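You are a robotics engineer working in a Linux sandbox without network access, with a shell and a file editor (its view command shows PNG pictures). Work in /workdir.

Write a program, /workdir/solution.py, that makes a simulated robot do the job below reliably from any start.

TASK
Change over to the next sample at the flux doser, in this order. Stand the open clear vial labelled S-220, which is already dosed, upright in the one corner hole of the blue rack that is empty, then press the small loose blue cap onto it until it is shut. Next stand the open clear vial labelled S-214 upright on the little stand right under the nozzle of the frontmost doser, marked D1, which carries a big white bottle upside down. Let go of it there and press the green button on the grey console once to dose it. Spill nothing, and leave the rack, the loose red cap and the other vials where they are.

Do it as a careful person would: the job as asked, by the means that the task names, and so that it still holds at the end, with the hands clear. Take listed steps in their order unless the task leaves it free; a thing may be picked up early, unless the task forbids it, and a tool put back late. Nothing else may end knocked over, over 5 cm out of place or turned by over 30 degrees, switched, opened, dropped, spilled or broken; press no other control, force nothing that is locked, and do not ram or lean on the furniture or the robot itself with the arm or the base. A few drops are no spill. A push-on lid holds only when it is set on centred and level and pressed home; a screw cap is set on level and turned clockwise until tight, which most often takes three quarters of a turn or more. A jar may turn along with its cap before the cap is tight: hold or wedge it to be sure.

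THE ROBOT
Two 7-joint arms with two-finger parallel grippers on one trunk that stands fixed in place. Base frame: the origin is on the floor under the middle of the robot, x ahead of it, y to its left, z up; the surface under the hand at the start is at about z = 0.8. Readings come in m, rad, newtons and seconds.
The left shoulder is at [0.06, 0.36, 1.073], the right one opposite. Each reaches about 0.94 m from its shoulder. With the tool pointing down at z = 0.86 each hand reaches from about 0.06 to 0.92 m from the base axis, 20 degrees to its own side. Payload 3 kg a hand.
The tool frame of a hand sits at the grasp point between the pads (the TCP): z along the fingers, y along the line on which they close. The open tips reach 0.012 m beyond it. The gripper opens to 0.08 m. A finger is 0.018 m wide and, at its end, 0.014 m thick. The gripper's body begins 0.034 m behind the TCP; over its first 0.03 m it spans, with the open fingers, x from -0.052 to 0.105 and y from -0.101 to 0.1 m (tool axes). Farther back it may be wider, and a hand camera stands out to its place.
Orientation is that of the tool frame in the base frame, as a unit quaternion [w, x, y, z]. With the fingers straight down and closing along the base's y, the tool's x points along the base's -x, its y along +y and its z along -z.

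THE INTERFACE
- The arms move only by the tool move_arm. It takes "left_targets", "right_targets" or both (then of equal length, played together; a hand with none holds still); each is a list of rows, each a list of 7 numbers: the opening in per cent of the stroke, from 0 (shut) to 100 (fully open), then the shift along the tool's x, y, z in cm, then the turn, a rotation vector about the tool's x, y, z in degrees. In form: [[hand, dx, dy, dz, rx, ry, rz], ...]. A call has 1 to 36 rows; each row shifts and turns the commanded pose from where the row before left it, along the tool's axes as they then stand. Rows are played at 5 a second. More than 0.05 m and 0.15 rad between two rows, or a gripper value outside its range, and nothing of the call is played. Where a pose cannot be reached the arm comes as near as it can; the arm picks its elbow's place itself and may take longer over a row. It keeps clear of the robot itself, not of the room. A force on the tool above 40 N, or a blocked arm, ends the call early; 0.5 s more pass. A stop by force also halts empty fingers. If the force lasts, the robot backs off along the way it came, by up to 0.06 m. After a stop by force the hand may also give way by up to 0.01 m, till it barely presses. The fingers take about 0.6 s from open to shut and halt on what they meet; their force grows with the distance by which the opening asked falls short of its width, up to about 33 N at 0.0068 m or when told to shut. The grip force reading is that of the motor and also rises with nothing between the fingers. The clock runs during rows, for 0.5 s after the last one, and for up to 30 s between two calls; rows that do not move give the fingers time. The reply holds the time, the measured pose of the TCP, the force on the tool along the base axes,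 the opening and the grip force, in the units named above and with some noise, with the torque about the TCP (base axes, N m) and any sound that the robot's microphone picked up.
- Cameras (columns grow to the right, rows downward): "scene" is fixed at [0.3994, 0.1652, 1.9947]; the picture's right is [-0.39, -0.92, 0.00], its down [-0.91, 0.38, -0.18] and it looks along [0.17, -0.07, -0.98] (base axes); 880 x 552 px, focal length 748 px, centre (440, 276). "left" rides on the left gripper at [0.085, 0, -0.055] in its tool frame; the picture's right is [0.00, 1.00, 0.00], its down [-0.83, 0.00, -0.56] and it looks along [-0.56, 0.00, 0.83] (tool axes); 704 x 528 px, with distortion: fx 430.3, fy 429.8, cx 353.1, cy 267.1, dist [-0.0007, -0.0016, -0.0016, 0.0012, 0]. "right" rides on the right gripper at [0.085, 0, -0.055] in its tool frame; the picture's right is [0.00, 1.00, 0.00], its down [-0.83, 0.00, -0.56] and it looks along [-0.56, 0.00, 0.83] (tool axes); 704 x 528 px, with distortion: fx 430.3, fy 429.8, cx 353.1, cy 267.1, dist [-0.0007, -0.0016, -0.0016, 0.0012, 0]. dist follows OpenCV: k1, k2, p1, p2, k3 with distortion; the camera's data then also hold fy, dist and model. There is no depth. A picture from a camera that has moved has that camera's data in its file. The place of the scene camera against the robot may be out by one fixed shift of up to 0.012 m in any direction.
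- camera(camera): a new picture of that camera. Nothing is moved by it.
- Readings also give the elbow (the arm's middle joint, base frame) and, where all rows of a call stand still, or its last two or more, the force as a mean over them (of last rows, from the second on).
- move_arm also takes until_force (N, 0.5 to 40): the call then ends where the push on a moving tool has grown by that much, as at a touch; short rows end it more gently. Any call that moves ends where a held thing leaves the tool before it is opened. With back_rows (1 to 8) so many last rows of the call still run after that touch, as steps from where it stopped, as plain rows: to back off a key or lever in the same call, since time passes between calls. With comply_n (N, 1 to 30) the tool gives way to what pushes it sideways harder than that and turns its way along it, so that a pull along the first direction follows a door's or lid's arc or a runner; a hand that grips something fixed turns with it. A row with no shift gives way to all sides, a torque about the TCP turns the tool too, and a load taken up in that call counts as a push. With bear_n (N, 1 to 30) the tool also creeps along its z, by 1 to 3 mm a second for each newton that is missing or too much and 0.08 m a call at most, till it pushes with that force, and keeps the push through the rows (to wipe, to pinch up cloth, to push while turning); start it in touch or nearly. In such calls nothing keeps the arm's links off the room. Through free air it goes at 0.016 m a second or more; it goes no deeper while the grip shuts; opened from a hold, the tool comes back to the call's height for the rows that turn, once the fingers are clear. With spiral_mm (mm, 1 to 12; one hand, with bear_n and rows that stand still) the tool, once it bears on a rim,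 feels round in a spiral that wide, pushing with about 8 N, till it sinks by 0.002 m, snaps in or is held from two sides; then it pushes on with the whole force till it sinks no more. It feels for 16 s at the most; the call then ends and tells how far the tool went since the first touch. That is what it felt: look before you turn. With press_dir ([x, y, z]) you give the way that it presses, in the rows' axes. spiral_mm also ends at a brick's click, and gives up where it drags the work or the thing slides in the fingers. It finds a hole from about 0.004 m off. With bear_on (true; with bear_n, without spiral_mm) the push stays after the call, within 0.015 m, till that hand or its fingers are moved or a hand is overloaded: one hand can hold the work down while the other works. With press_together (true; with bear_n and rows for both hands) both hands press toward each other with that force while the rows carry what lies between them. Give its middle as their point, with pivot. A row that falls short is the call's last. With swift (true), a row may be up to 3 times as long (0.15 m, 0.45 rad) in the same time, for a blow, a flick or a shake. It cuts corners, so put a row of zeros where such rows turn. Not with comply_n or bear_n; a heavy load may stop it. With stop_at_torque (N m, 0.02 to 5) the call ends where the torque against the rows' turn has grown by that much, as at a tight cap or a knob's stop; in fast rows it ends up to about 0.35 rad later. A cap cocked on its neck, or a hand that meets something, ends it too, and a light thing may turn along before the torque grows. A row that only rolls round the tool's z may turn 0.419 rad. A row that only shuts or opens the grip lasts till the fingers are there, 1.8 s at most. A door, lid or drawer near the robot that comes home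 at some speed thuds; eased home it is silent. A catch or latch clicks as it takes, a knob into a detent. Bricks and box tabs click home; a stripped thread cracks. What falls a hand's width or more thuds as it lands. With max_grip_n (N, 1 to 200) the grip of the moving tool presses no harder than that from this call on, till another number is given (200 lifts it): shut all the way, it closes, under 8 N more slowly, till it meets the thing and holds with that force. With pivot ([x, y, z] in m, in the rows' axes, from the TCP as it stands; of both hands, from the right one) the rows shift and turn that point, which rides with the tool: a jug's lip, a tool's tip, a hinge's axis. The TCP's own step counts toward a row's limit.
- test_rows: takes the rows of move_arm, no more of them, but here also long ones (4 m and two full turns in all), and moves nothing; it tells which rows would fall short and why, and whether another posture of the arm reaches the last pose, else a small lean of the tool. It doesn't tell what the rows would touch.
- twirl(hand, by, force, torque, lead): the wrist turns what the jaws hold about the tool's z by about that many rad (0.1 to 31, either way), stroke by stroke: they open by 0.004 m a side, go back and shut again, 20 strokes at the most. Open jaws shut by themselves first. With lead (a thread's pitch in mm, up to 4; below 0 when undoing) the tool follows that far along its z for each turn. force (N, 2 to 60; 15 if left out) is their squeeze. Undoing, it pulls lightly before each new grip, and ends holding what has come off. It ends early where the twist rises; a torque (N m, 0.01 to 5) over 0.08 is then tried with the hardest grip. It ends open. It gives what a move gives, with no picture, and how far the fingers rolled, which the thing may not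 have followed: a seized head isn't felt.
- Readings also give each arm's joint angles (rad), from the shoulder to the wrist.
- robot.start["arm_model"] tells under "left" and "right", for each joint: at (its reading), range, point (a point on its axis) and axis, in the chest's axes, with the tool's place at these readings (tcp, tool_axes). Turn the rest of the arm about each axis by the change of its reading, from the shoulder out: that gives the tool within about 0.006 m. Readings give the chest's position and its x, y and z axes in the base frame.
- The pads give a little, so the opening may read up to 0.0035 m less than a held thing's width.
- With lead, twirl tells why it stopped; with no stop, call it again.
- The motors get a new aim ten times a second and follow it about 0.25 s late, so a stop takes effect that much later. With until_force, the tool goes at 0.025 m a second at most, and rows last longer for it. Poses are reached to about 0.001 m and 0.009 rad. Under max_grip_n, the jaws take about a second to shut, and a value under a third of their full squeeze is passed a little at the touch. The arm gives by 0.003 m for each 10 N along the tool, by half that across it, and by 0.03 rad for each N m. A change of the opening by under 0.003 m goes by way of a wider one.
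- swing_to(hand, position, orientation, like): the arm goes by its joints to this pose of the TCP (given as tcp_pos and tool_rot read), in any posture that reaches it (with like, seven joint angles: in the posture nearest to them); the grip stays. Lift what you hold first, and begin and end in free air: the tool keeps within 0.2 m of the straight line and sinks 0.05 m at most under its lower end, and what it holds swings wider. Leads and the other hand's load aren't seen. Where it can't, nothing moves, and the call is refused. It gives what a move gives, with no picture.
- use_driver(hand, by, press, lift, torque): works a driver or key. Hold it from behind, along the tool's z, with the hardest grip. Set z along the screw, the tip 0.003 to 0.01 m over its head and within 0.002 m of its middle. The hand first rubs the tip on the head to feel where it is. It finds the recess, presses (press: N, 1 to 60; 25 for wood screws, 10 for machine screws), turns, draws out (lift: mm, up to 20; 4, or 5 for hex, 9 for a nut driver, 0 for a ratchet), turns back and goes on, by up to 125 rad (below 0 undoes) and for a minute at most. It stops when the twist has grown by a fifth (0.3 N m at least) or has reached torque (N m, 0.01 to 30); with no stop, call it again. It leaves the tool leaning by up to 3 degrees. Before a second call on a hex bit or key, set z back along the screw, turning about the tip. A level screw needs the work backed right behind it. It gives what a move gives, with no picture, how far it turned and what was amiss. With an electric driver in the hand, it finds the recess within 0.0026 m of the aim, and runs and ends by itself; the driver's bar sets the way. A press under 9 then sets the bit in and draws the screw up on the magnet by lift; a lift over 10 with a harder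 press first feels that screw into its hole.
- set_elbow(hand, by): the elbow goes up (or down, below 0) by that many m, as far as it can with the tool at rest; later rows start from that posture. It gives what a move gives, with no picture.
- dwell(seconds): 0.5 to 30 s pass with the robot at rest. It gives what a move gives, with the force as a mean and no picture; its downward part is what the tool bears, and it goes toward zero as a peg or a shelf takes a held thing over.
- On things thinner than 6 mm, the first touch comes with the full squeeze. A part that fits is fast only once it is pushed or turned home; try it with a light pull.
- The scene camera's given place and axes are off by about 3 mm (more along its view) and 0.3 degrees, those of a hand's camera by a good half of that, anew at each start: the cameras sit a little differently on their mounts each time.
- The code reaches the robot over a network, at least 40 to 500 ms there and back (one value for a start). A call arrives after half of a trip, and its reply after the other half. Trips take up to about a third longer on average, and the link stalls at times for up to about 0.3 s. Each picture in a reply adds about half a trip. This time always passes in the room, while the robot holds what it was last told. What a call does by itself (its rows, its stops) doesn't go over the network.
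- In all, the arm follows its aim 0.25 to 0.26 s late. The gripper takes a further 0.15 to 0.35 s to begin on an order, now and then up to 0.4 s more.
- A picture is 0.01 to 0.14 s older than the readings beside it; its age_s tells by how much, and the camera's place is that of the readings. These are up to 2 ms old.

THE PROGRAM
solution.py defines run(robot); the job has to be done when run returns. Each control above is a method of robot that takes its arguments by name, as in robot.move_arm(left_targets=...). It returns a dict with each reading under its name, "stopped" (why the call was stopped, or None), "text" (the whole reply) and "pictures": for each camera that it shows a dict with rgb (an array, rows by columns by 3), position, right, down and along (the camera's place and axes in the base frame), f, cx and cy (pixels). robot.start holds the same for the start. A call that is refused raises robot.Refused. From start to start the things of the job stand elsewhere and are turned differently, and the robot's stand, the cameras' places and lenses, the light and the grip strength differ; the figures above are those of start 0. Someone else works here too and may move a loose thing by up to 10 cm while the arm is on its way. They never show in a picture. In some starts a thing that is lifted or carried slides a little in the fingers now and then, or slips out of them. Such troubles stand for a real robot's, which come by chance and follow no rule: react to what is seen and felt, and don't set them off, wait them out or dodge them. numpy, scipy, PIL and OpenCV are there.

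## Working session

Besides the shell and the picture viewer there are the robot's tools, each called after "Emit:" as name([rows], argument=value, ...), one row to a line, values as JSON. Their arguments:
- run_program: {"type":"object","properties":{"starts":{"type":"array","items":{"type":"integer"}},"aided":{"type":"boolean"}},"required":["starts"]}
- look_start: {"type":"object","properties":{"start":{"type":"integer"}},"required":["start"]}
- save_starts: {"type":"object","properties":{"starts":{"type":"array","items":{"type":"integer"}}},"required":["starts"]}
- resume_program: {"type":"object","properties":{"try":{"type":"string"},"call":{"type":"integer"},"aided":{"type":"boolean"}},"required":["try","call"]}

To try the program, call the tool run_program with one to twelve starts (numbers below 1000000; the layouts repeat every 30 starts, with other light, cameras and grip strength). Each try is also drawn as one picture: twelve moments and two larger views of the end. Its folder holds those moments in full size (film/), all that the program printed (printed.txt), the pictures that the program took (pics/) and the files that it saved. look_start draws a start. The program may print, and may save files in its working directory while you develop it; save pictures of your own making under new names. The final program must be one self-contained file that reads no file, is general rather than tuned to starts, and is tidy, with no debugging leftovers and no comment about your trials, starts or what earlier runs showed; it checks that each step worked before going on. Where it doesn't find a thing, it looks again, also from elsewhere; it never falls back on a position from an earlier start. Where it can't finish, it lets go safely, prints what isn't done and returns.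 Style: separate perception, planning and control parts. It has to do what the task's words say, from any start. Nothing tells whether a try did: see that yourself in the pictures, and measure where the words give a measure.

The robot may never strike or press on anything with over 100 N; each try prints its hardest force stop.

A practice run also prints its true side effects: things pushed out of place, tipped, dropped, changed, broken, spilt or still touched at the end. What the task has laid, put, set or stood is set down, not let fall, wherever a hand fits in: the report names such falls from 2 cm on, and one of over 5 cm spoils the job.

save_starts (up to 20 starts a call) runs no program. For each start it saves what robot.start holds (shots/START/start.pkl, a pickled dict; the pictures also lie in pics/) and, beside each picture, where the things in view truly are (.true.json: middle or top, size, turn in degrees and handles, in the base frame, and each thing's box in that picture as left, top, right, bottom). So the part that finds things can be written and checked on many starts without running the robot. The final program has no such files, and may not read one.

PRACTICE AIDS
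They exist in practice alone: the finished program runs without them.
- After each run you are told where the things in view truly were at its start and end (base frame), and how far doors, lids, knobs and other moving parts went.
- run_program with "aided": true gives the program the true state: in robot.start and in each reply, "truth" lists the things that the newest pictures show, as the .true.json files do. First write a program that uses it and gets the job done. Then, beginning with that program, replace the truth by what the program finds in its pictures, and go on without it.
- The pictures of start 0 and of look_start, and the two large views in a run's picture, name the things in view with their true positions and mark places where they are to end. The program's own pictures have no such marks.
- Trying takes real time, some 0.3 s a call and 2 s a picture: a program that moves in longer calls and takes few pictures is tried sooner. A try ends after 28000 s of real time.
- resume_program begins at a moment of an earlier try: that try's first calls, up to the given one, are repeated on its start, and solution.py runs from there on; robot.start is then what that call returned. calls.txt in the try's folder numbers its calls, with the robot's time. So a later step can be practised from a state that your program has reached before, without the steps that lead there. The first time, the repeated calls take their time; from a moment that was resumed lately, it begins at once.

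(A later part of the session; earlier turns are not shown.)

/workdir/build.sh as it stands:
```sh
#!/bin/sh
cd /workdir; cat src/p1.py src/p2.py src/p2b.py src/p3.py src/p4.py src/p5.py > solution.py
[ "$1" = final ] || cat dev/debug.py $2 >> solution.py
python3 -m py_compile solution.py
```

Emit:
run_program(starts=[276,282,288,280,286,293,295,299])

```text
start 276: the program ran to its end; ended at 317 s after 138 calls; force stops 0; side effects: none; picture: runs/033_start276/film.png
truly, at the start (base frame, m): dosed sample vial middle [0.401, -0.164, 0.831], turned -139.0 degrees; corner blue rack well top [0.523, -0.372, 0.804], turned -119.0 degrees; sample vial middle [0.547, -0.242, 0.835], turned -119.0 degrees; first doser stand top [0.756, 0.369, 0.995], turned -90.0 degrees; dose button middle [0.579, 0.072, 0.856], slid to -0.0 (shut 0.0, open 0.004); dosing cap middle [0.756, 0.369, 1.286], turned -90.0 degrees; vial cap middle [0.527, -0.279, 0.865], turned -119.0 degrees; grams dial middle [0.579, 0.128, 0.86], turned to 0.0 degrees (shut 0.0, open 100.0); vial cap middle [0.486, -0.352, 0.865], turned -119.0 degrees; doser dial middle [0.579, 0.192, 0.86], turned to 0.0 degrees (shut 0.0, open 135.0); front mixer cup middle [0.532, 0.483, 1.206], turned to 0.0 degrees (shut 0.0, open 360.0); front mixer clamp middle [0.521, 0.484, 1.268], turned to 0.0 degrees (shut 0.0, open 155.0); front mixer button middle [0.579, 0.024, 0.856], slid to -0.0 (shut 0.0, open 0.004); jar lid middle [0.565, -0.455, 0.859], turned -90.0 degrees; blank vial middle [0.563, -0.299, 0.835], turned -119.0 degrees; extraction switch middle [0.579, 0.26, 0.86], turned to 60.0 degrees (shut 0.0, open 60.0)
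truly, at the end (base frame, m): dosed sample vial middle [0.522, -0.372, 0.835], turned -174.0 degrees; corner blue rack well top [0.523, -0.372, 0.804], turned -119.0 degrees; sample vial middle [0.755, 0.369, 1.026], turned -66.0 degrees; first doser stand top [0.756, 0.369, 0.995], turned -90.0 degrees; dose button middle [0.579, 0.072, 0.856], slid to -0.0 (shut 0.0, open 0.004); vial cap middle [0.486, -0.352, 0.865], turned -119.0 degrees; vial cap middle [0.522, -0.372, 0.865], turned -136.0 degrees; front mixer cup middle [0.532, 0.483, 1.206], turned to 0.0 degrees (shut 0.0, open 360.0); vial cap middle [0.527, -0.279, 0.865], turned -119.0 degrees; front mixer clamp middle [0.521, 0.484, 1.268], turned to 0.0 degrees (shut 0.0, open 155.0); rejected sample vial middle [0.486, -0.352, 0.835], turned -119.0 degrees; sample vial middle [0.527, -0.279, 0.835], turned -119.0 degrees; jar lid middle [0.565, -0.455, 0.859], turned -90.0 degrees; small vial rack middle [0.535, -0.307, 0.821], turned -119.0 degrees; blank vial middle [0.563, -0.299, 0.835], turned -119.0 degrees; extraction switch middle [0.579, 0.26, 0.86], turned to 60.0 degrees (shut 0.0, open 60.0)
truly, parts that move: dose button slides from 0 (shut) to 4 (open) mm: -0 at the start, -0 to 3.6 on the way, -0 at the end; grams dial turns from 0 (shut) to 100 (open) degrees: 0 at the start, 0 to 0 on the way, 0 at the end; doser dial turns from 0 (shut) to 135 (open) degrees: 0 at the start, 0 to 0 on the way, 0 at the end; front mixer cup turns from 0 (shut) to 360 (open) degrees: 0 at the start, 0 to 0 on the way, 0 at the end; front mixer clamp turns from 0 (shut) to 155 (open) degrees: 0 at the start, 0 to 0 on the way, 0 at the end; front mixer button slides from 0 (shut) to 4 (open) mm: -0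 at the start, -0 to -0 on the way, -0 at the end; extraction switch turns from 0 (shut) to 60 (open) degrees: 60 at the start, 60 to 60 on the way, 60 at the end; rear mixer button slides from 0 (shut) to 4 (open) mm: -0 at the start, -0 to -0 on the way, -0 at the end
Done.

start 282: the program ran to its end; ended at 279 s after 123 calls; force stops 0; side effects: none; picture: runs/033_start282/film.png
truly, at the start (base frame, m): dosed sample vial middle [0.283, -0.113, 0.831], turned -180.0 degrees; corner blue rack well top [0.45, -0.298, 0.804], turned -90.0 degrees; sample vial middle [0.408, -0.172, 0.835], turned -90.0 degrees; first doser stand top [0.706, 0.32, 0.995], turned -90.0 degrees; dose button middle [0.529, 0.022, 0.856], slid to -0.0 (shut 0.0, open 0.004); dosing cap middle [0.706, 0.32, 1.286], turned -90.0 degrees; front mixer cup middle [0.481, 0.433, 1.206], turned to 0.0 degrees (shut 0.0, open 360.0); flux bottle middle [0.706, 0.32, 1.431], turned -90.0 degrees; vial cap middle [0.408, -0.298, 0.865], turned -90.0 degrees; jar lid middle [0.422, -0.39, 0.859], turned -90.0 degrees; vial cap middle [0.408, -0.214, 0.865], turned -90.0 degrees; doser dial middle [0.529, 0.142, 0.86], turned to 0.0 degrees (shut 0.0, open 135.0); extraction switch middle [0.529, 0.21, 0.86], turned to 60.0 degrees (shut 0.0, open 60.0); grams dial middle [0.529, 0.078, 0.86], turned to 0.0 degrees (shut 0.0, open 100.0); blank vial middle [0.45, -0.214, 0.835], turned -90.0 degrees; main switch middle [0.61, 0.21, 0.859], turned to 90.0 degrees (shut 0.0, open 90.0)
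truly, at the end (base frame, m): dosed sample vial middle [0.449, -0.298, 0.835], turned 142.0 degrees; corner blue rack well top [0.45, -0.298, 0.804], turned -90.0 degrees; sample vial middle [0.705, 0.32, 1.026], turned -70.0 degrees; first doser stand top [0.706, 0.32, 0.995], turned -90.0 degrees; dose button middle [0.529, 0.022, 0.856], slid to -0.0 (shut 0.0, open 0.004); vial cap middle [0.408, -0.298, 0.865], turned -90.0 degrees; vial cap middle [0.449, -0.298, 0.865], turned -122.0 degrees; jar lid middle [0.422, -0.39, 0.859], turned -90.0 degrees; front mixer cup middle [0.481, 0.433, 1.206], turned to 0.0 degrees (shut 0.0, open 360.0); jar lid middle [0.422, -0.475, 0.859], turned -90.0 degrees; vial cap middle [0.408, -0.214, 0.865], turned -90.0 degrees; rejected sample vial middle [0.408, -0.298, 0.835], turned -90.0 degrees; iron ore jar middle [0.422, -0.39, 0.831], turned -90.0 degrees; extraction switch middle [0.529, 0.21, 0.86], turned to 60.0 degrees (shut 0.0, open 60.0); small vial rack middle [0.429, -0.235, 0.821], turned -90.0 degrees; sample vial middle [0.408, -0.214, 0.835], turned -90.0 degrees
truly, parts that move: dose button slides from 0 (shut) to 4 (open) mm: -0 at the start, -0 to 3.6 on the way, -0 at the end; front mixer cup turns from 0 (shut) to 360 (open) degrees: 0 at the start, 0 to 0 on the way, 0 at the end; doser dial turns from 0 (shut) to 135 (open) degrees: 0 at the start, 0 to 0 on the way, 0 at the end; extraction switch turns from 0 (shut) to 60 (open) degrees: 60 at the start, 60 to 60 on the way, 60 at the end; grams dial turns from 0 (shut) to 100 (open) degrees: 0 at the start, 0 to 0 on the way, 0 at the end; main switch turns from 0 (shut) to 90 (open) degrees: 90 at the start, 90 to 90 on the way, 90 at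 the end; reset switch turns from 0 (shut) to 60 (open) degrees: 60 at the start, 60 to 60 on the way, 60 at the end; bench scale tare button slides from 0 (shut) to 2 (open) mm: -0 at the start, -0 to -0 on the way, -0 at the end
Done.

start 288: the program ran to its end; ended at 312 s after 133 calls; force stops 0; side effects: none; picture: runs/033_start288/film.png
truly, at the start (base frame, m): dosed sample vial middle [0.401, -0.164, 0.831], turned -19.0 degrees; corner blue rack well top [0.543, -0.269, 0.804], turned -90.0 degrees; sample vial middle [0.501, -0.143, 0.835], turned -90.0 degrees; first doser stand top [0.706, 0.32, 0.995], turned -90.0 degrees; dose button middle [0.529, 0.022, 0.856], slid to -0.0 (shut 0.0, open 0.004); main switch middle [0.61, 0.21, 0.859], turned to 90.0 degrees (shut 0.0, open 90.0); extraction switch middle [0.529, 0.21, 0.86], turned to 60.0 degrees (shut 0.0, open 60.0); doser dial middle [0.529, 0.142, 0.86], turned to 0.0 degrees (shut 0.0, open 135.0); reset switch middle [0.521, 0.278, 0.86], turned to 60.0 degrees (shut 0.0, open 60.0); jar lid middle [0.515, -0.361, 0.859], turned -90.0 degrees; jar lid middle [0.515, -0.446, 0.859], turned -90.0 degrees; grams dial middle [0.529, 0.078, 0.86], turned to 0.0 degrees (shut 0.0, open 100.0); vial cap middle [0.501, -0.269, 0.865], turned -90.0 degrees; bench scale tare button middle [0.619, -0.376, 0.819], slid to -0.0 (shut 0.0, open 0.002); vial cap middle [0.501, -0.185, 0.865], turned -90.0 degrees; porcelain crucible middle [0.64, -0.471, 0.82], turned -90.0 degrees
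truly, at the end (base frame, m): dosed sample vial middle [0.542, -0.269, 0.835], turned -25.0 degrees; sample vial middle [0.705, 0.319, 1.026], turned 44.0 degrees; first doser stand top [0.706, 0.32, 0.995], turned -90.0 degrees; dose button middle [0.529, 0.022, 0.856], slid to -0.0 (shut 0.0, open 0.004); jar lid middle [0.515, -0.361, 0.859], turned -90.0 degrees; vial cap middle [0.501, -0.269, 0.865], turned -90.0 degrees; jar lid middle [0.515, -0.446, 0.859], turned -90.0 degrees; vial cap middle [0.542, -0.269, 0.865], turned -124.0 degrees; iron ore jar middle [0.515, -0.361, 0.831], turned -90.0 degrees; rejected sample vial middle [0.501, -0.269, 0.835], turned -90.0 degrees; vial cap middle [0.501, -0.185, 0.865], turned -90.0 degrees; extraction switch middle [0.529, 0.21, 0.86], turned to 60.0 degrees (shut 0.0, open 60.0); doser dial middle [0.529, 0.142, 0.86], turned to 0.0 degrees (shut 0.0, open 135.0); limestone jar middle [0.515, -0.446, 0.831], turned -90.0 degrees; reset switch middle [0.521, 0.278, 0.86], turned to 60.0 degrees (shut 0.0, open 60.0); grams dial middle [0.529, 0.078, 0.86], turned to 0.0 degrees (shut 0.0, open 100.0)
truly, parts that move: dose button slides from 0 (shut) to 4 (open) mm: -0 at the start, -0 to 3.4 on the way, -0 at the end; main switch turns from 0 (shut) to 90 (open) degrees: 90 at the start, 90 to 90 on the way, 90 at the end; extraction switch turns from 0 (shut) to 60 (open) degrees: 60 at the start, 60 to 60 on the way, 60 at the end; doser dial turns from 0 (shut) to 135 (open) degrees: 0 at the start, 0 to 0 on the way, 0 at the end; reset switch turns from 0 (shut) to 60 (open) degrees: 60 at the start, 60 to 60 on the way, 60 at the end; grams dial turns from 0 (shut) to 100 (open) degrees: 0 at the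 start, 0 to 0 on the way, 0 at the end; bench scale tare button slides from 0 (shut) to 2 (open) mm: -0 at the start, -0 to -0 on the way, -0 at the end; front mixer button slides from 0 (shut) to 4 (open) mm: -0 at the start, -0 to -0 on the way, -0 at the end
Done.

start 280: the program ran to its end; ended at 314 s after 148 calls; force stops 0; side effects: none; picture: runs/033_start280/film.png
truly, at the start (base frame, m): dosed sample vial middle [0.575, -0.2, 0.831], turned -90.0 degrees; corner blue rack well top [0.674, -0.218, 0.804], turned 77.0 degrees; sample vial middle [0.688, -0.35, 0.835], turned 77.0 degrees; first doser stand top [0.756, 0.27, 0.995], turned -90.0 degrees; dose button middle [0.579, -0.028, 0.856], slid to -0.0 (shut 0.0, open 0.004); dosing cap middle [0.756, 0.27, 1.286], turned -90.0 degrees; flux bottle middle [0.756, 0.27, 1.431], turned -90.0 degrees; dosing cap middle [0.905, 0.26, 1.286], turned -90.0 degrees; flux bottle middle [0.905, 0.26, 1.431], turned -90.0 degrees; rear mixer button middle [0.579, -0.124, 0.856], slid to -0.0 (shut 0.0, open 0.004); reset switch middle [0.571, 0.228, 0.86], turned to 60.0 degrees (shut 0.0, open 60.0); extraction switch middle [0.579, 0.16, 0.86], turned to 60.0 degrees (shut 0.0, open 60.0); vial cap middle [0.697, -0.309, 0.865], turned 77.0 degrees; main switch middle [0.66, 0.16, 0.859], turned to 90.0 degrees (shut 0.0, open 90.0); blank vial middle [0.647, -0.341, 0.835], turned 77.0 degrees; blank vial middle [0.656, -0.3, 0.835], turned 77.0 degrees
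truly, at the end (base frame, m): dosed sample vial middle [0.675, -0.217, 0.835], turned -151.0 degrees; corner blue rack well top [0.674, -0.218, 0.804], turned 78.0 degrees; sample vial middle [0.755, 0.27, 1.026], turned 120.0 degrees; first doser stand top [0.756, 0.27, 0.995], turned -90.0 degrees; dose button middle [0.579, -0.028, 0.856], slid to -0.0 (shut 0.0, open 0.004); extraction switch middle [0.579, 0.16, 0.86], turned to 60.0 degrees (shut 0.0, open 60.0); doser dial middle [0.579, 0.092, 0.86], turned to 0.0 degrees (shut 0.0, open 135.0); reset switch middle [0.571, 0.228, 0.86], turned to 60.0 degrees (shut 0.0, open 60.0); grams dial middle [0.579, 0.028, 0.86], turned to 0.0 degrees (shut 0.0, open 100.0); blank vial middle [0.647, -0.341, 0.835], turned 78.0 degrees; main switch middle [0.66, 0.16, 0.859], turned to 90.0 degrees (shut 0.0, open 90.0); dosing cap middle [0.756, 0.27, 1.286], turned -90.0 degrees; blank vial middle [0.656, -0.3, 0.835], turned 78.0 degrees; vial cap middle [0.42, 0.05, 0.804], turned -90.0 degrees; vial cap middle [0.697, -0.309, 0.865], turned 78.0 degrees; rear mixer button middle [0.579, -0.124, 0.856], slid to -0.0 (shut 0.0, open 0.004)
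truly, parts that move: dose button slides from 0 (shut) to 4 (open) mm: -0 at the start, -0 to 3.8 on the way, -0 at the end; rear mixer button slides from 0 (shut) to 4 (open) mm: -0 at the start, -0 to -0 on the way, -0 at the end; reset switch turns from 0 (shut) to 60 (open) degrees: 60 at the start, 60 to 60 on the way, 60 at the end; extraction switch turns from 0 (shut) to 60 (open) degrees: 60 at the start, 60 to 60 on the way, 60 at the end; main switch turns from 0 (shut) to 90 (open) degrees: 90 at the start, 90 to 90 on the way, 90 at the end; emergency stop button slides from 0 (shut) to 8 (open) mm: 0 at the start, 0 to 0 on the way, 0 at the end; front mixer button slides from 0 (shut) to 4 (open) mm: -0 at the start, -0 to -0 on the way, -0 at the end; grams dial turns from 0 (shut) to 100 (open) degrees: 0 at the start, 0 to 0 on the way, 0 at the end
Done.

start 286: the program ran to its end; ended at 278 s after 135 calls; force stops 0; side effects: none; picture: runs/033_start286/film.png
truly, at the start (base frame, m): dosed sample vial middle [0.364, -0.139, 0.831], turned -178.0 degrees; corner blue rack well top [0.534, -0.348, 0.804], turned -90.0 degrees; sample vial middle [0.492, -0.222, 0.835], turned -90.0 degrees; first doser stand top [0.756, 0.27, 0.995], turned -90.0 degrees; dose button middle [0.579, -0.028, 0.856], slid to -0.0 (shut 0.0, open 0.004); dosing cap middle [0.756, 0.27, 1.286], turned -90.0 degrees; front mixer cup middle [0.532, 0.383, 1.206], turned to 0.0 degrees (shut 0.0, open 360.0); front mixer clamp middle [0.521, 0.384, 1.268], turned to 0.0 degrees (shut 0.0, open 155.0); flux bottle middle [0.756, 0.27, 1.431], turned -90.0 degrees; dosing cap middle [0.905, 0.26, 1.286], turned -90.0 degrees; vial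 cap middle [0.492, -0.348, 0.865], turned -90.0 degrees; jar lid middle [0.506, -0.44, 0.859], turned -90.0 degrees; vial cap middle [0.492, -0.264, 0.865], turned -90.0 degrees; extraction switch middle [0.579, 0.16, 0.86], turned to 60.0 degrees (shut 0.0, open 60.0); doser dial middle [0.579, 0.092, 0.86], turned to 0.0 degrees (shut 0.0, open 135.0); jar lid middle [0.506, -0.525, 0.859], turned -90.0 degrees
truly, at the end (base frame, m): dosed sample vial middle [0.537, -0.349, 0.835], turned 147.0 degrees; corner blue rack well top [0.535, -0.348, 0.804], turned -90.0 degrees; sample vial middle [0.755, 0.27, 1.026], turned 35.0 degrees; first doser stand top [0.756, 0.27, 0.995], turned -90.0 degrees; dose button middle [0.579, -0.028, 0.856], slid to -0.0 (shut 0.0, open 0.004); vial cap middle [0.493, -0.348, 0.865], turned -90.0 degrees; vial cap middle [0.492, -0.264, 0.865], turned -90.0 degrees; vial cap middle [0.537, -0.349, 0.865], turned -125.0 degrees; front mixer cup middle [0.532, 0.383, 1.206], turned to 0.0 degrees (shut 0.0, open 360.0); jar lid middle [0.506, -0.44, 0.859], turned -90.0 degrees; rejected sample vial middle [0.493, -0.348, 0.835], turned -90.0 degrees; front mixer clamp middle [0.521, 0.384, 1.268], turned to 0.0 degrees (shut 0.0, open 155.0); sample vial middle [0.492, -0.264, 0.835], turned -90.0 degrees; small vial rack middle [0.514, -0.285, 0.821], turned -90.0 degrees; iron ore jar middle [0.506, -0.44, 0.831], turned -90.0 degrees; blank vial middle [0.534, -0.264, 0.835], turned -90.0 degrees
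truly, parts that move: dose button slides from 0 (shut) to 4 (open) mm: -0 at the start, -0 to 3.9 on the way, -0 at the end; front mixer cup turns from 0 (shut) to 360 (open) degrees: 0 at the start, 0 to 0 on the way, 0 at the end; front mixer clamp turns from 0 (shut) to 155 (open) degrees: 0 at the start, 0 to 0 on the way, 0 at the end; extraction switch turns from 0 (shut) to 60 (open) degrees: 60 at the start, 60 to 60 on the way, 60 at the end; doser dial turns from 0 (shut) to 135 (open) degrees: 0 at the start, 0 to 0 on the way, 0 at the end; grams dial turns from 0 (shut) to 100 (open) degrees: 0 at the start, 0 to 0 on the way, 0 at the end; front mixer button slides from 0 (shut) to 4 (open) mm: -0 at the start, -0 to -0 on the way, -0 at the end; rear mixer button slides from 0 (shut) to 4 (open) mm: -0 at the start, -0 to -0 on the way, -0 at the end
Done.

start 293: the program ran to its end; ended at 303 s after 133 calls; force stops 0; side effects: none; picture: runs/033_start293/film.png
truly, at the start (base frame, m): dosed sample vial middle [0.41, -0.103, 0.831], turned -133.0 degrees; corner blue rack well top [0.693, -0.215, 0.804], turned -90.0 degrees; sample vial middle [0.651, -0.089, 0.835], turned -90.0 degrees; first doser stand top [0.856, 0.369, 0.995], turned -90.0 degrees; dose button middle [0.679, 0.072, 0.856], slid to -0.0 (shut 0.0, open 0.004); front mixer clamp middle [0.621, 0.484, 1.268], turned to 0.0 degrees (shut 0.0, open 155.0); front mixer cup middle [0.632, 0.483, 1.206], turned to 0.0 degrees (shut 0.0, open 360.0); dosing cap middle [0.856, 0.369, 1.286], turned -90.0 degrees; vial cap middle [0.651, -0.215, 0.865], turned -90.0 degrees; flux bottle middle [0.856, 0.369, 1.431], turned -90.0 degrees; vial cap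 middle [0.651, -0.131, 0.865], turned -90.0 degrees; jar lid middle [0.665, -0.307, 0.859], turned -90.0 degrees; rejected sample vial middle [0.651, -0.215, 0.835], turned -90.0 degrees; sample vial middle [0.651, -0.131, 0.835], turned -90.0 degrees; jar lid middle [0.665, -0.392, 0.859], turned -90.0 degrees; iron ore jar middle [0.665, -0.307, 0.831], turned -90.0 degrees
truly, at the end (base frame, m): dosed sample vial middle [0.694, -0.214, 0.835], turned 179.0 degrees; sample vial middle [0.854, 0.369, 1.026], turned -61.0 degrees; first doser stand top [0.856, 0.369, 0.995], turned -90.0 degrees; dose button middle [0.679, 0.072, 0.856], slid to -0.0 (shut 0.0, open 0.004); front mixer cup middle [0.632, 0.483, 1.206], turned to 0.0 degrees (shut 0.0, open 360.0); front mixer clamp middle [0.621, 0.484, 1.268], turned to 0.0 degrees (shut 0.0, open 155.0); jar lid middle [0.665, -0.392, 0.859], turned -90.0 degrees; jar lid middle [0.665, -0.307, 0.859], turned -90.0 degrees; vial cap middle [0.651, -0.215, 0.865], turned -90.0 degrees; vial cap middle [0.52, 0.15, 0.804], turned -90.0 degrees; extraction switch middle [0.679, 0.26, 0.86], turned to 60.0 degrees (shut 0.0, open 60.0); doser dial middle [0.679, 0.192, 0.86], turned to 0.0 degrees (shut 0.0, open 135.0); limestone jar middle [0.665, -0.392, 0.831], turned -90.0 degrees; reset switch middle [0.671, 0.328, 0.86], turned to 60.0 degrees (shut 0.0, open 60.0); iron ore jar middle [0.665, -0.307, 0.831], turned -90.0 degrees; rejected sample vial middle [0.651, -0.215, 0.835], turned -90.0 degrees
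truly, parts that move: dose button slides from 0 (shut) to 4 (open) mm: -0 at the start, -0 to 3.5 on the way, -0 at the end; front mixer clamp turns from 0 (shut) to 155 (open) degrees: 0 at the start, 0 to 0 on the way, 0 at the end; front mixer cup turns from 0 (shut) to 360 (open) degrees: 0 at the start, 0 to 0 on the way, 0 at the end; front mixer button slides from 0 (shut) to 4 (open) mm: -0 at the start, -0 to -0 on the way, -0 at the end; grams dial turns from 0 (shut) to 100 (open) degrees: 0 at the start, 0 to 0 on the way, 0 at the end; rear mixer button slides from 0 (shut) to 4 (open) mm: -0 at the start, -0 to -0 on the way, -0 at the end; emergency stop button slides from 0 (shut) to 8 (open) mm: 0 at the start, 0 to 0 on the way, 0 at the end; doser dial turns from 0 (shut) to 135 (open) degrees: 0 at the start, 0 to 0 on the way, 0 at the end
Done.

start 295: the program ran to its end; ended at 282 s after 121 calls; force stops 0; side effects: none; picture: runs/033_start295/film.png
truly, at the start (base frame, m): dosed sample vial middle [0.633, -0.136, 0.831], turned 174.0 degrees; corner blue rack well top [0.829, -0.248, 0.804], turned -90.0 degrees; sample vial middle [0.787, -0.122, 0.835], turned -90.0 degrees; first doser stand top [0.956, 0.369, 0.995], turned -90.0 degrees; dose button middle [0.779, 0.072, 0.856], slid to -0.0 (shut 0.0, open 0.004); front mixer cup middle [0.732, 0.483, 1.206], turned to 0.0 degrees (shut 0.0, open 360.0); vial cap middle [0.787, -0.248, 0.865], turned -90.0 degrees; vial cap middle [0.787, -0.164, 0.865], turned -90.0 degrees; dosing cap middle [0.956, 0.369, 1.286], turned -90.0 degrees; jar lid middle [0.801, -0.34, 0.859], turned -90.0 degrees; rejected sample vial middle [0.787, -0.248, 0.835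], turned -90.0 degrees; sample vial middle [0.787, -0.164, 0.835], turned -90.0 degrees; jar lid middle [0.801, -0.425, 0.859], turned -90.0 degrees; extraction switch middle [0.779, 0.26, 0.86], turned to 60.0 degrees (shut 0.0, open 60.0); reset switch middle [0.771, 0.328, 0.86], turned to 60.0 degrees (shut 0.0, open 60.0); doser dial middle [0.779, 0.192, 0.86], turned to 0.0 degrees (shut 0.0, open 135.0)
truly, at the end (base frame, m): sample vial middle [0.957, 0.368, 1.026], turned -55.0 degrees; first doser stand top [0.956, 0.369, 0.995], turned -90.0 degrees; dose button middle [0.779, 0.072, 0.856], slid to -0.0 (shut 0.0, open 0.004); front mixer cup middle [0.732, 0.483, 1.206], turned to 0.0 degrees (shut 0.0, open 360.0); vial cap middle [0.62, 0.15, 0.804], turned -90.0 degrees; extraction switch middle [0.779, 0.26, 0.86], turned to 60.0 degrees (shut 0.0, open 60.0); doser dial middle [0.779, 0.192, 0.86], turned to 0.0 degrees (shut 0.0, open 135.0); reset switch middle [0.771, 0.328, 0.86], turned to 60.0 degrees (shut 0.0, open 60.0); vial cap middle [0.787, -0.248, 0.865], turned -90.0 degrees; grams dial middle [0.779, 0.128, 0.86], turned to 0.0 degrees (shut 0.0, open 100.0); jar lid middle [0.801, -0.34, 0.859], turned -90.0 degrees
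truly, parts that move: dose button slides from 0 (shut) to 4 (open) mm: -0 at the start, -0 to 3.7 on the way, -0 at the end; front mixer cup turns from 0 (shut) to 360 (open) degrees: 0 at the start, 0 to 0 on the way, 0 at the end; extraction switch turns from 0 (shut) to 60 (open) degrees: 60 at the start, 60 to 60 on the way, 60 at the end; reset switch turns from 0 (shut) to 60 (open) degrees: 60 at the start, 60 to 60 on the way, 60 at the end; doser dial turns from 0 (shut) to 135 (open) degrees: 0 at the start, 0 to 0 on the way, 0 at the end; front mixer button slides from 0 (shut) to 4 (open) mm: -0 at the start, -0 to -0 on the way, -0 at the end; rear mixer button slides from 0 (shut) to 4 (open) mm: -0 at the start, -0 to -0 on the way, -0 at the end; grams dial turns from 0 (shut) to 100 (open) degrees: 0 at the start, 0 to 0 on the way, 0 at the end
Done.

start 299: the program ran to its end; ended at 296 s after 127 calls; force stops 0; side effects: none; picture: runs/033_start299/film.png
truly, at the start (base frame, m): dosed sample vial middle [0.479, -0.203, 0.831], turned 13.0 degrees; corner blue rack well top [0.722, -0.348, 0.804], turned -90.0 degrees; sample vial middle [0.68, -0.222, 0.835], turned -90.0 degrees; first doser stand top [0.956, 0.27, 0.995], turned -90.0 degrees; dose button middle [0.779, -0.028, 0.856], slid to -0.0 (shut 0.0, open 0.004); front mixer clamp middle [0.721, 0.384, 1.268], turned to 0.0 degrees (shut 0.0, open 155.0); front mixer cup middle [0.731, 0.383, 1.206], turned to 0.0 degrees (shut 0.0, open 360.0); vial cap middle [0.68, -0.348, 0.865], turned -90.0 degrees; vial cap middle [0.68, -0.264, 0.865], turned -90.0 degrees; jar lid middle [0.694, -0.44, 0.859], turned -90.0 degrees
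truly, at the end (base frame, m): dosed sample vial middle [0.721, -0.349, 0.835], turned 6.0 degrees; corner blue rack well top [0.722, -0.348, 0.804], turned -90.0 degrees; sample vial middle [0.955, 0.269, 1.026], turned -65.0 degrees; first doser stand top [0.956, 0.27, 0.995], turned -90.0 degrees; dose button middle [0.779, -0.028, 0.856], slid to -0.0 (shut 0.0, open 0.004); vial cap middle [0.68, -0.348, 0.865], turned -90.0 degrees; vial cap middle [0.68, -0.264, 0.865], turned -90.0 degrees; front mixer cup middle [0.731, 0.383, 1.206], turned to 0.0 degrees (shut 0.0, open 360.0); rejected sample vial middle [0.68, -0.348, 0.835], turned -90.0 degrees; jar lid middle [0.694, -0.44, 0.859], turned -90.0 degrees; front mixer clamp middle [0.721, 0.384, 1.268], turned to 0.0 degrees (shut 0.0, open 155.0); vial cap middle [0.721, -0.349, 0.865], turned -118.0 degrees; sample vial middle [0.68, -0.264, 0.835], turned -90.0 degrees; vial cap middle [0.62, 0.05, 0.804], turned -90.0 degrees; iron ore jar middle [0.694, -0.44, 0.831], turned -90.0 degrees; small vial rack middle [0.701, -0.285, 0.821], turned -90.0 degrees
truly, parts that move: dose button slides from 0 (shut) to 4 (open) mm: -0 at the start, -0 to 3.3 on the way, -0 at the end; front mixer clamp turns from 0 (shut) to 155 (open) degrees: 0 at the start, 0 to 0 on the way, 0 at the end; front mixer cup turns from 0 (shut) to 360 (open) degrees: 0 at the start, 0 to 0 on the way, 0 at the end; front mixer button slides from 0 (shut) to 4 (open) mm: -0 at the start, -0 to -0 on the way, -0 at the end; grams dial turns from 0 (shut) to 100 (open) degrees: 0 at the start, 0 to 0 on the way, 0 at the end; rear mixer button slides from 0 (shut) to 4 (open) mm: -0 at the start, -0 to -0 on the way, -0 at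 the end; emergency stop button slides from 0 (shut) to 8 (open) mm: 0 at the start, 0 to 0 on the way, 0 at the end; doser dial turns from 0 (shut) to 135 (open) degrees: 0 at the start, 0 to 0 on the way, 0 at the end
Done.
```

```bash
cd /workdir && python3 dev/clear.py runs/033_*; python3 dev/m8.py | grep -E "^033|Counter"; grep -h "short\|TROUBLE" runs/033_*/log.txt | cut -c1-200 | head; for d in runs/033_*; do grep withdraw_left $d/log.txt | grep -o '\[ *4[56][0-9][^]]*\] w *[0-9.]* F \[[^]]*\]' | tr '\n' ' '; echo; done; grep -h shows_shut runs/03[23]_*/log.txt | sort | uniq -c
```

```text
033_start276 
033_start280 find_stand:l 57 w7/body2
033_start282 push:r 43 body/w6; dose:r 43 body/w6
033_start286 find_stand:l 57 w7/body2; push:r 57 body/w5; dose:r 57 body/w5
033_start288 find_stand:l 59 w7/body2; push:r 42 body/w6; dose:r 42 body/w6
033_start293 look_down:r 48 body/w7; pick:r 51 body/w7
033_start295 find_stand:l 58 w7/body2
033_start299 
033_start280 (-0.2 0.4 4.1) (0.8 0.4 4.3) (-0.6 -0.1 4.1) (0.4 -0.5 -0.4)S
59 117 Counter({1: 36, 2: 13, 3: 5, 4: 4, 24: 1})
[ 460.9  243.6 1150.6] w 80.0 F [-0.5  0.1 -0.3] [ 460.4  243.1 1151.3] w 50.6 F [-0.4  0.1  0.5] 
[ 459.   140.3 1149.4] w 79.9 F [ 0.1 -0.3  0.6] [ 460.7  142.1 1152.3] w 50.8 F [0.2 0.4 0. ] 
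[ 459.8  192.8 1150.5] w 79.8 F [ 0.1 -0.7 -0.1] [ 460.3  192.6 1149.7] w 51.7 F [ 0.1  0.  -1. ] 
[ 460.9  139.3 1150.1] w 80.1 F [ 0.  -0.1 -0.2] [ 461.4  140.3 1147.6] w 50.6 F [-0.4 -1.1 -0.3] 
[ 460.8  191.2 1150.7] w 80.2 F [ 0.2  0.6 -0.3] [ 459.6  192.5 1149.9] w 51.1 F [-0.6  0.3 -0.9] 
[ 460.6  242.3 1151.3] w 80.1 F [ 0.1  0.2 -0.1] [ 461.1  242.7 1150.4] w 51.2 F [ 0.5  0.8 -0.4] 
[ 459.2  242.7 1150.7] w 80.3 F [ 0.3  0.  -0.8] [ 460.5  239.8 1151.1] w 50.9 F [-0.6  1.1  0.4] 
[ 460.7  141.2 1149.9] w 79.9 F [-0.7 -0.2 -0.1] [ 459.7  142.5 1150.2] w 51.1 F [-1.1 -0.7 -0.7] 
     18    shows_shut_cap True
```

View /workdir/runs/033_start282/film.png

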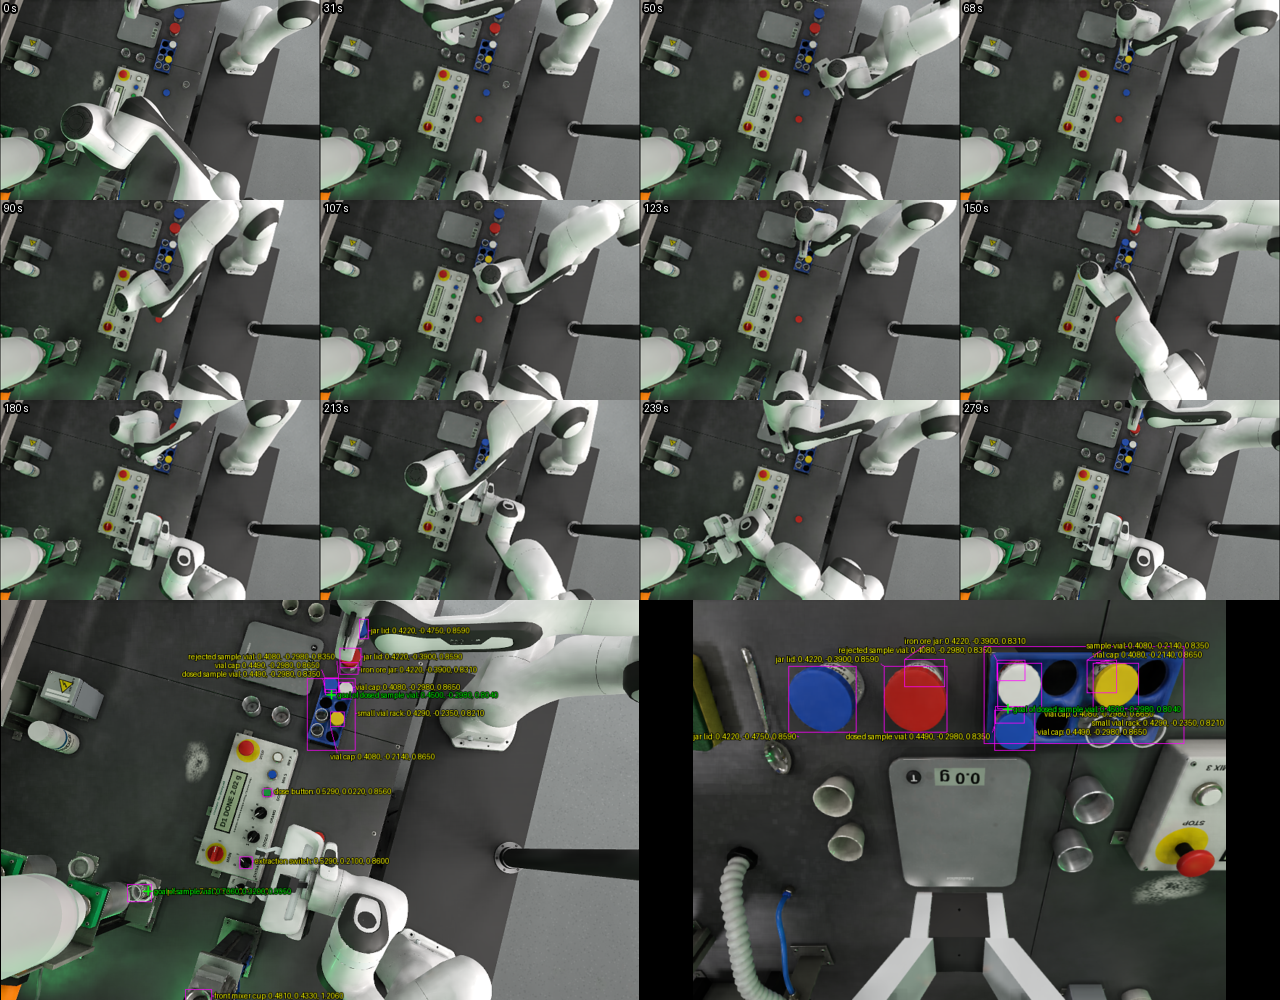

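```bash
cd /workdir && ./build.sh final && diff /tmp/solution_final_029.py solution.py; awk 'length>120' solution.py | wc -l; python3 - <<'EOF'
import ast,re
s=open('/workdir/solution.py').read(); t=ast.parse(s)
names=set()
for n in ast.walk(t):
    if isinstance(n,(ast.FunctionDef,ast.ClassDef)): names.add(n.name)
for n in t.body:
    if isinstance(n,ast.Assign): names|={x.id for x in n.targets if isinstance(x,ast.Name)}
    if isinstance(n,(ast.Import,ast.ImportFrom)): names|={(a.asname or a.name) for a in n.names}
print('unused:',[n for n in names if len(re.findall(r'\b'+n+r'\b',s))<2 and not n.startswith('__')])
print(re.findall(r'open\(|pickle|truth|imwrite',s))
EOF
```

```text
102c102
< CAP = Shape("blue", 0.018, 0.008)
---
> CAP = Shape("blue", 0.0179, 0.008)
643a644,648
> def waiting_pose(console):
>     """Where the level left hand is clear of the mixer, and of the right arm at the rack or the button."""
>     return fingers_level([0.46, console.origin[1] + 0.17, 1.15], 0.0)
> 
> 
650d654
< LEFT_LEVEL = fingers_level([0.46, 0.15, 1.10], 0.0)
869c873
<     def find_loose(self, kind, z):
---
>     def find_loose(self, kind, z, spots=LOOSE_SPOTS):
874c878
<         for guess in self.guesses(find, LOOSE_SPOTS, z):
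---
>         for guess in self.guesses(find, spots, z):
1056a1061
>         right.travel(offer.shifted([0.0, -0.2, 0.0]), speed=0.15)
1059d1063
<         right.travel(offer.shifted([0.0, -0.2, 0.0]), speed=0.15)
1123c1127
<         hand.move(LEFT_LEVEL)
---
>         hand.move(waiting_pose(self.console))
1219c1223
<             return rims[0] if rims else self.find_loose(VIAL, BENCH + VIAL_HEIGHT)
---
>             return rims[0] if rims else self.find_loose(VIAL, BENCH + VIAL_HEIGHT, RACK_SPOTS)
0
unused: []
[]
```

Emit:
run_program(starts=[301,303,304,307,313,314,315,317,319,320,321,338])

```text
start 301: the program ran to its end; ended at 303 s after 134 calls; force stops 0; side effects: none; picture: runs/034_start301/film.png
truly, at the start (base frame, m): dosed sample vial middle [0.619, -0.063, 0.831], turned -84.0 degrees; corner blue rack well top [0.742, -0.345, 0.804], turned -81.0 degrees; sample vial middle [0.681, -0.227, 0.835], turned -81.0 degrees; first doser stand top [0.856, 0.319, 0.995], turned -90.0 degrees; dose button middle [0.679, 0.022, 0.856], slid to -0.0 (shut 0.0, open 0.004); front mixer clamp middle [0.621, 0.434, 1.268], turned to 0.0 degrees (shut 0.0, open 155.0); front mixer cup middle [0.632, 0.433, 1.206], turned to 0.0 degrees (shut 0.0, open 360.0); dosing cap middle [0.856, 0.319, 1.286], turned -90.0 degrees; vial cap middle [0.688, -0.269, 0.865], turned -81.0 degrees; vial cap middle [0.701, -0.352, 0.865], turned -81.0 degrees; sample vial middle [0.688, -0.269, 0.835], turned -81.0 degrees; flux bottle middle [0.856, 0.319, 1.431], turned -90.0 degrees; blank vial middle [0.723, -0.221, 0.835], turned -81.0 degrees; rear mixer button middle [0.679, -0.074, 0.856], slid to -0.0 (shut 0.0, open 0.004); blank vial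 middle [0.729, -0.262, 0.835], turned -81.0 degrees; rejected sample vial middle [0.701, -0.352, 0.835], turned -81.0 degrees
truly, at the end (base frame, m): dosed sample vial middle [0.744, -0.345, 0.835], turned -75.0 degrees; corner blue rack well top [0.742, -0.345, 0.804], turned -81.0 degrees; sample vial middle [0.855, 0.319, 1.026], turned 35.0 degrees; first doser stand top [0.856, 0.319, 0.995], turned -90.0 degrees; dose button middle [0.679, 0.022, 0.856], slid to -0.0 (shut 0.0, open 0.004); front mixer cup middle [0.632, 0.433, 1.206], turned to 0.0 degrees (shut 0.0, open 360.0); front mixer clamp middle [0.621, 0.434, 1.268], turned to 0.0 degrees (shut 0.0, open 155.0); vial cap middle [0.52, 0.1, 0.804], turned -90.0 degrees; extraction switch middle [0.679, 0.21, 0.86], turned to 60.0 degrees (shut 0.0, open 60.0); doser dial middle [0.679, 0.142, 0.86], turned to 0.0 degrees (shut 0.0, open 135.0); vial cap middle [0.688, -0.269, 0.865], turned -81.0 degrees; vial cap middle [0.701, -0.352, 0.865], turned -81.0 degrees; reset switch middle [0.671, 0.278, 0.86], turned to 60.0 degrees (shut 0.0, open 60.0); grams dial middle [0.679, 0.078, 0.86], turned to 0.0 degrees (shut 0.0, open 100.0); sample vial middle [0.688, -0.269, 0.835], turned -81.0 degrees; rejected sample vial middle [0.701, -0.352, 0.835], turned -81.0 degrees
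truly, parts that move: dose button slides from 0 (shut) to 4 (open) mm: -0 at the start, -0 to 3.6 on the way, -0 at the end; front mixer clamp turns from 0 (shut) to 155 (open) degrees: 0 at the start, 0 to 0 on the way, 0 at the end; front mixer cup turns from 0 (shut) to 360 (open) degrees: 0 at the start, 0 to 0 on the way, 0 at the end; rear mixer button slides from 0 (shut) to 4 (open) mm: -0 at the start, -0 to -0 on the way, -0 at the end; emergency stop button slides from 0 (shut) to 8 (open) mm: 0 at the start, 0 to 0 on the way, 0 at the end; front mixer button slides from 0 (shut) to 4 (open) mm: -0 at the start, -0 to -0 on the way, -0 at the end; grams dial turns from 0 (shut) to 100 (open) degrees: 0 at the start, 0 to 0 on the way, 0 at the end; doser dial turns from 0 (shut) to 135 (open) degrees: 0 at the start, 0 to 0 on the way, 0 at the end
Done.

start 303: the program ran to its end; ended at 308 s after 143 calls; force stops 0; side effects: none; picture: runs/034_start303/film.png
truly, at the start (base frame, m): dosed sample vial middle [0.441, -0.102, 0.831], turned 36.0 degrees; corner blue rack well top [0.64, -0.298, 0.804], turned -90.0 degrees; sample vial middle [0.598, -0.172, 0.835], turned -90.0 degrees; first doser stand top [0.906, 0.32, 0.995], turned -90.0 degrees; dose button middle [0.729, 0.022, 0.856], slid to -0.0 (shut 0.0, open 0.004); vial cap middle [0.598, -0.298, 0.865], turned -90.0 degrees; jar lid middle [0.612, -0.39, 0.859], turned -90.0 degrees; vial cap middle [0.598, -0.214, 0.865], turned -90.0 degrees; rejected sample vial middle [0.598, -0.298, 0.835], turned -90.0 degrees; jar lid middle [0.612, -0.475, 0.859], turned -90.0 degrees; sample vial middle [0.598, -0.214, 0.835], turned -90.0 degrees; iron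 ore jar middle [0.612, -0.39, 0.831], turned -90.0 degrees; small vial rack middle [0.619, -0.235, 0.821], turned -90.0 degrees; blank vial middle [0.64, -0.214, 0.835], turned -90.0 degrees; limestone jar middle [0.612, -0.475, 0.831], turned -90.0 degrees; blank vial middle [0.64, -0.172, 0.835], turned -90.0 degrees
truly, at the end (base frame, m): dosed sample vial middle [0.64, -0.297, 0.835], turned 7.0 degrees; corner blue rack well top [0.64, -0.298, 0.804], turned -90.0 degrees; sample vial middle [0.906, 0.319, 1.026], turned 35.0 degrees; first doser stand top [0.906, 0.32, 0.995], turned -90.0 degrees; dose button middle [0.729, 0.022, 0.856], slid to -0.0 (shut 0.0, open 0.004); vial cap middle [0.598, -0.298, 0.865], turned -90.0 degrees; jar lid middle [0.612, -0.39, 0.859], turned -90.0 degrees; vial cap middle [0.598, -0.214, 0.865], turned -90.0 degrees; vial cap middle [0.64, -0.297, 0.865], turned -120.0 degrees; rejected sample vial middle [0.598, -0.298, 0.835], turned -90.0 degrees; jar lid middle [0.612, -0.475, 0.859], turned -90.0 degrees; iron ore jar middle [0.612, -0.39, 0.831], turned -90.0 degrees; sample vial middle [0.598, -0.214, 0.835], turned -90.0 degrees; limestone jar middle [0.612, -0.475, 0.831], turned -90.0 degrees; small vial rack middle [0.619, -0.235, 0.821], turned -90.0 degrees; vial cap middle [0.57, 0.1, 0.804], turned -90.0 degrees
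truly, parts that move: dose button slides from 0 (shut) to 4 (open) mm: -0 at the start, -0 to 3.5 on the way, -0 at the end; grams dial turns from 0 (shut) to 100 (open) degrees: 0 at the start, 0 to 0 on the way, 0 at the end; front mixer button slides from 0 (shut) to 4 (open) mm: -0 at the start, -0 to -0 on the way, -0 at the end; rear mixer button slides from 0 (shut) to 4 (open) mm: -0 at the start, -0 to -0 on the way, -0 at the end; doser dial turns from 0 (shut) to 135 (open) degrees: 0 at the start, 0 to 0 on the way, 0 at the end; emergency stop button slides from 0 (shut) to 8 (open) mm: 0 at the start, 0 to 0 on the way, 0 at the end; extraction switch turns from 0 (shut) to 60 (open) degrees: 60 at the start, 60 to 60 on the way, 60 at the end; main switch turns from 0 (shut) to 90 (open) degrees: 90 at the start, 90 to 90 on the way, 90 at the end
Done.

start 304: the program ran to its end; ended at 373 s after 160 calls; force stops 0; side effects: none; picture: runs/034_start304/film.png
truly, at the start (base frame, m): dosed sample vial middle [0.438, -0.197, 0.831], turned -97.0 degrees; corner blue rack well top [0.693, -0.39, 0.804], turned -90.0 degrees; sample vial middle [0.651, -0.264, 0.835], turned -90.0 degrees; first doser stand top [0.856, 0.27, 0.995], turned -90.0 degrees; dose button middle [0.679, -0.028, 0.856], slid to -0.0 (shut 0.0, open 0.004); dosing cap middle [0.856, 0.27, 1.286], turned -90.0 degrees; flux bottle middle [0.856, 0.27, 1.431], turned -90.0 degrees; extraction switch middle [0.679, 0.16, 0.86], turned to 60.0 degrees (shut 0.0, open 60.0); reset switch middle [0.671, 0.228, 0.86], turned to 60.0 degrees (shut 0.0, open 60.0); doser dial middle [0.679, 0.092, 0.86], turned to 0.0 degrees (shut 0.0, open 135.0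); vial cap middle [0.651, -0.306, 0.865], turned -90.0 degrees; vial cap middle [0.651, -0.39, 0.865], turned -90.0 degrees; grams dial middle [0.679, 0.028, 0.86], turned to 0.0 degrees (shut 0.0, open 100.0); main switch middle [0.76, 0.16, 0.859], turned to 90.0 degrees (shut 0.0, open 90.0); sample vial middle [0.651, -0.306, 0.835], turned -90.0 degrees; rejected sample vial middle [0.651, -0.39, 0.835], turned -90.0 degrees
truly, at the end (base frame, m): dosed sample vial middle [0.691, -0.391, 0.835], turned -122.0 degrees; corner blue rack well top [0.693, -0.39, 0.804], turned -90.0 degrees; sample vial middle [0.855, 0.27, 1.026], turned 40.0 degrees; first doser stand top [0.856, 0.27, 0.995], turned -90.0 degrees; dose button middle [0.679, -0.028, 0.856], slid to -0.0 (shut 0.0, open 0.004); front mixer cup middle [0.632, 0.383, 1.206], turned to 0.0 degrees (shut 0.0, open 360.0); front mixer clamp middle [0.621, 0.384, 1.268], turned to 0.0 degrees (shut 0.0, open 155.0); vial cap middle [0.651, -0.39, 0.865], turned -90.0 degrees; vial cap middle [0.651, -0.306, 0.865], turned -90.0 degrees; rejected sample vial middle [0.651, -0.39, 0.835], turned -90.0 degrees; sample vial middle [0.651, -0.306, 0.835], turned -90.0 degrees; vial cap middle [0.691, -0.391, 0.865], turned -133.0 degrees; vial cap middle [0.52, 0.05, 0.804], turned -90.0 degrees; extraction switch middle [0.679, 0.16, 0.86], turned to 60.0 degrees (shut 0.0, open 60.0); jar lid middle [0.665, -0.482, 0.859], turned -90.0 degrees; doser dial middle [0.679, 0.092, 0.86], turned to 0.0 degrees (shut 0.0, open 135.0)
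truly, parts that move: dose button slides from 0 (shut) to 4 (open) mm: -0 at the start, -0 to 3.4 on the way, -0 at the end; extraction switch turns from 0 (shut) to 60 (open) degrees: 60 at the start, 60 to 60 on the way, 60 at the end; reset switch turns from 0 (shut) to 60 (open) degrees: 60 at the start, 60 to 60 on the way, 60 at the end; doser dial turns from 0 (shut) to 135 (open) degrees: 0 at the start, 0 to 0 on the way, 0 at the end; grams dial turns from 0 (shut) to 100 (open) degrees: 0 at the start, 0 to 0 on the way, 0 at the end; main switch turns from 0 (shut) to 90 (open) degrees: 90 at the start, 90 to 90 on the way, 90 at the end; front mixer button slides from 0 (shut) to 4 (open) mm: -0 at the start, -0 to -0 on the way, -0 at the end; rear mixer button slides from 0 (shut) to 4 (open) mm: -0 at the start, -0 to -0 on the way, -0 at the end
Trouble: the right hand was stopped: stopped in row 11 (right hand): the held thing left the tool; the commanded pose is now the measured one.
Done.

start 307: the program ran to its end; ended at 433 s after 189 calls; force stops 0; side effects: none; picture: runs/034_start307/film.png
truly, at the start (base frame, m): dosed sample vial middle [0.581, -0.197, 0.831], turned 118.0 degrees; corner blue rack well top [0.693, -0.285, 0.804], turned 175.0 degrees; sample vial middle [0.823, -0.255, 0.835], turned 175.0 degrees; first doser stand top [0.856, 0.319, 0.995], turned -90.0 degrees; dose button middle [0.679, 0.022, 0.856], slid to -0.0 (shut 0.0, open 0.004); front mixer clamp middle [0.621, 0.434, 1.268], turned to 0.0 degrees (shut 0.0, open 155.0); front mixer cup middle [0.632, 0.433, 1.206], turned to 0.0 degrees (shut 0.0, open 360.0); dosing cap middle [0.856, 0.319, 1.286], turned -90.0 degrees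; flux bottle middle [0.856, 0.319, 1.431], turned -90.0 degrees; extraction switch middle [0.679, 0.21, 0.86], turned to 60.0 degrees (shut 0.0, open 60.0); reset switch middle [0.671, 0.278, 0.86], turned to 60.0 degrees (shut 0.0, open 60.0); doser dial middle [0.679, 0.142, 0.86], turned to 0.0 degrees (shut 0.0, open 135.0)
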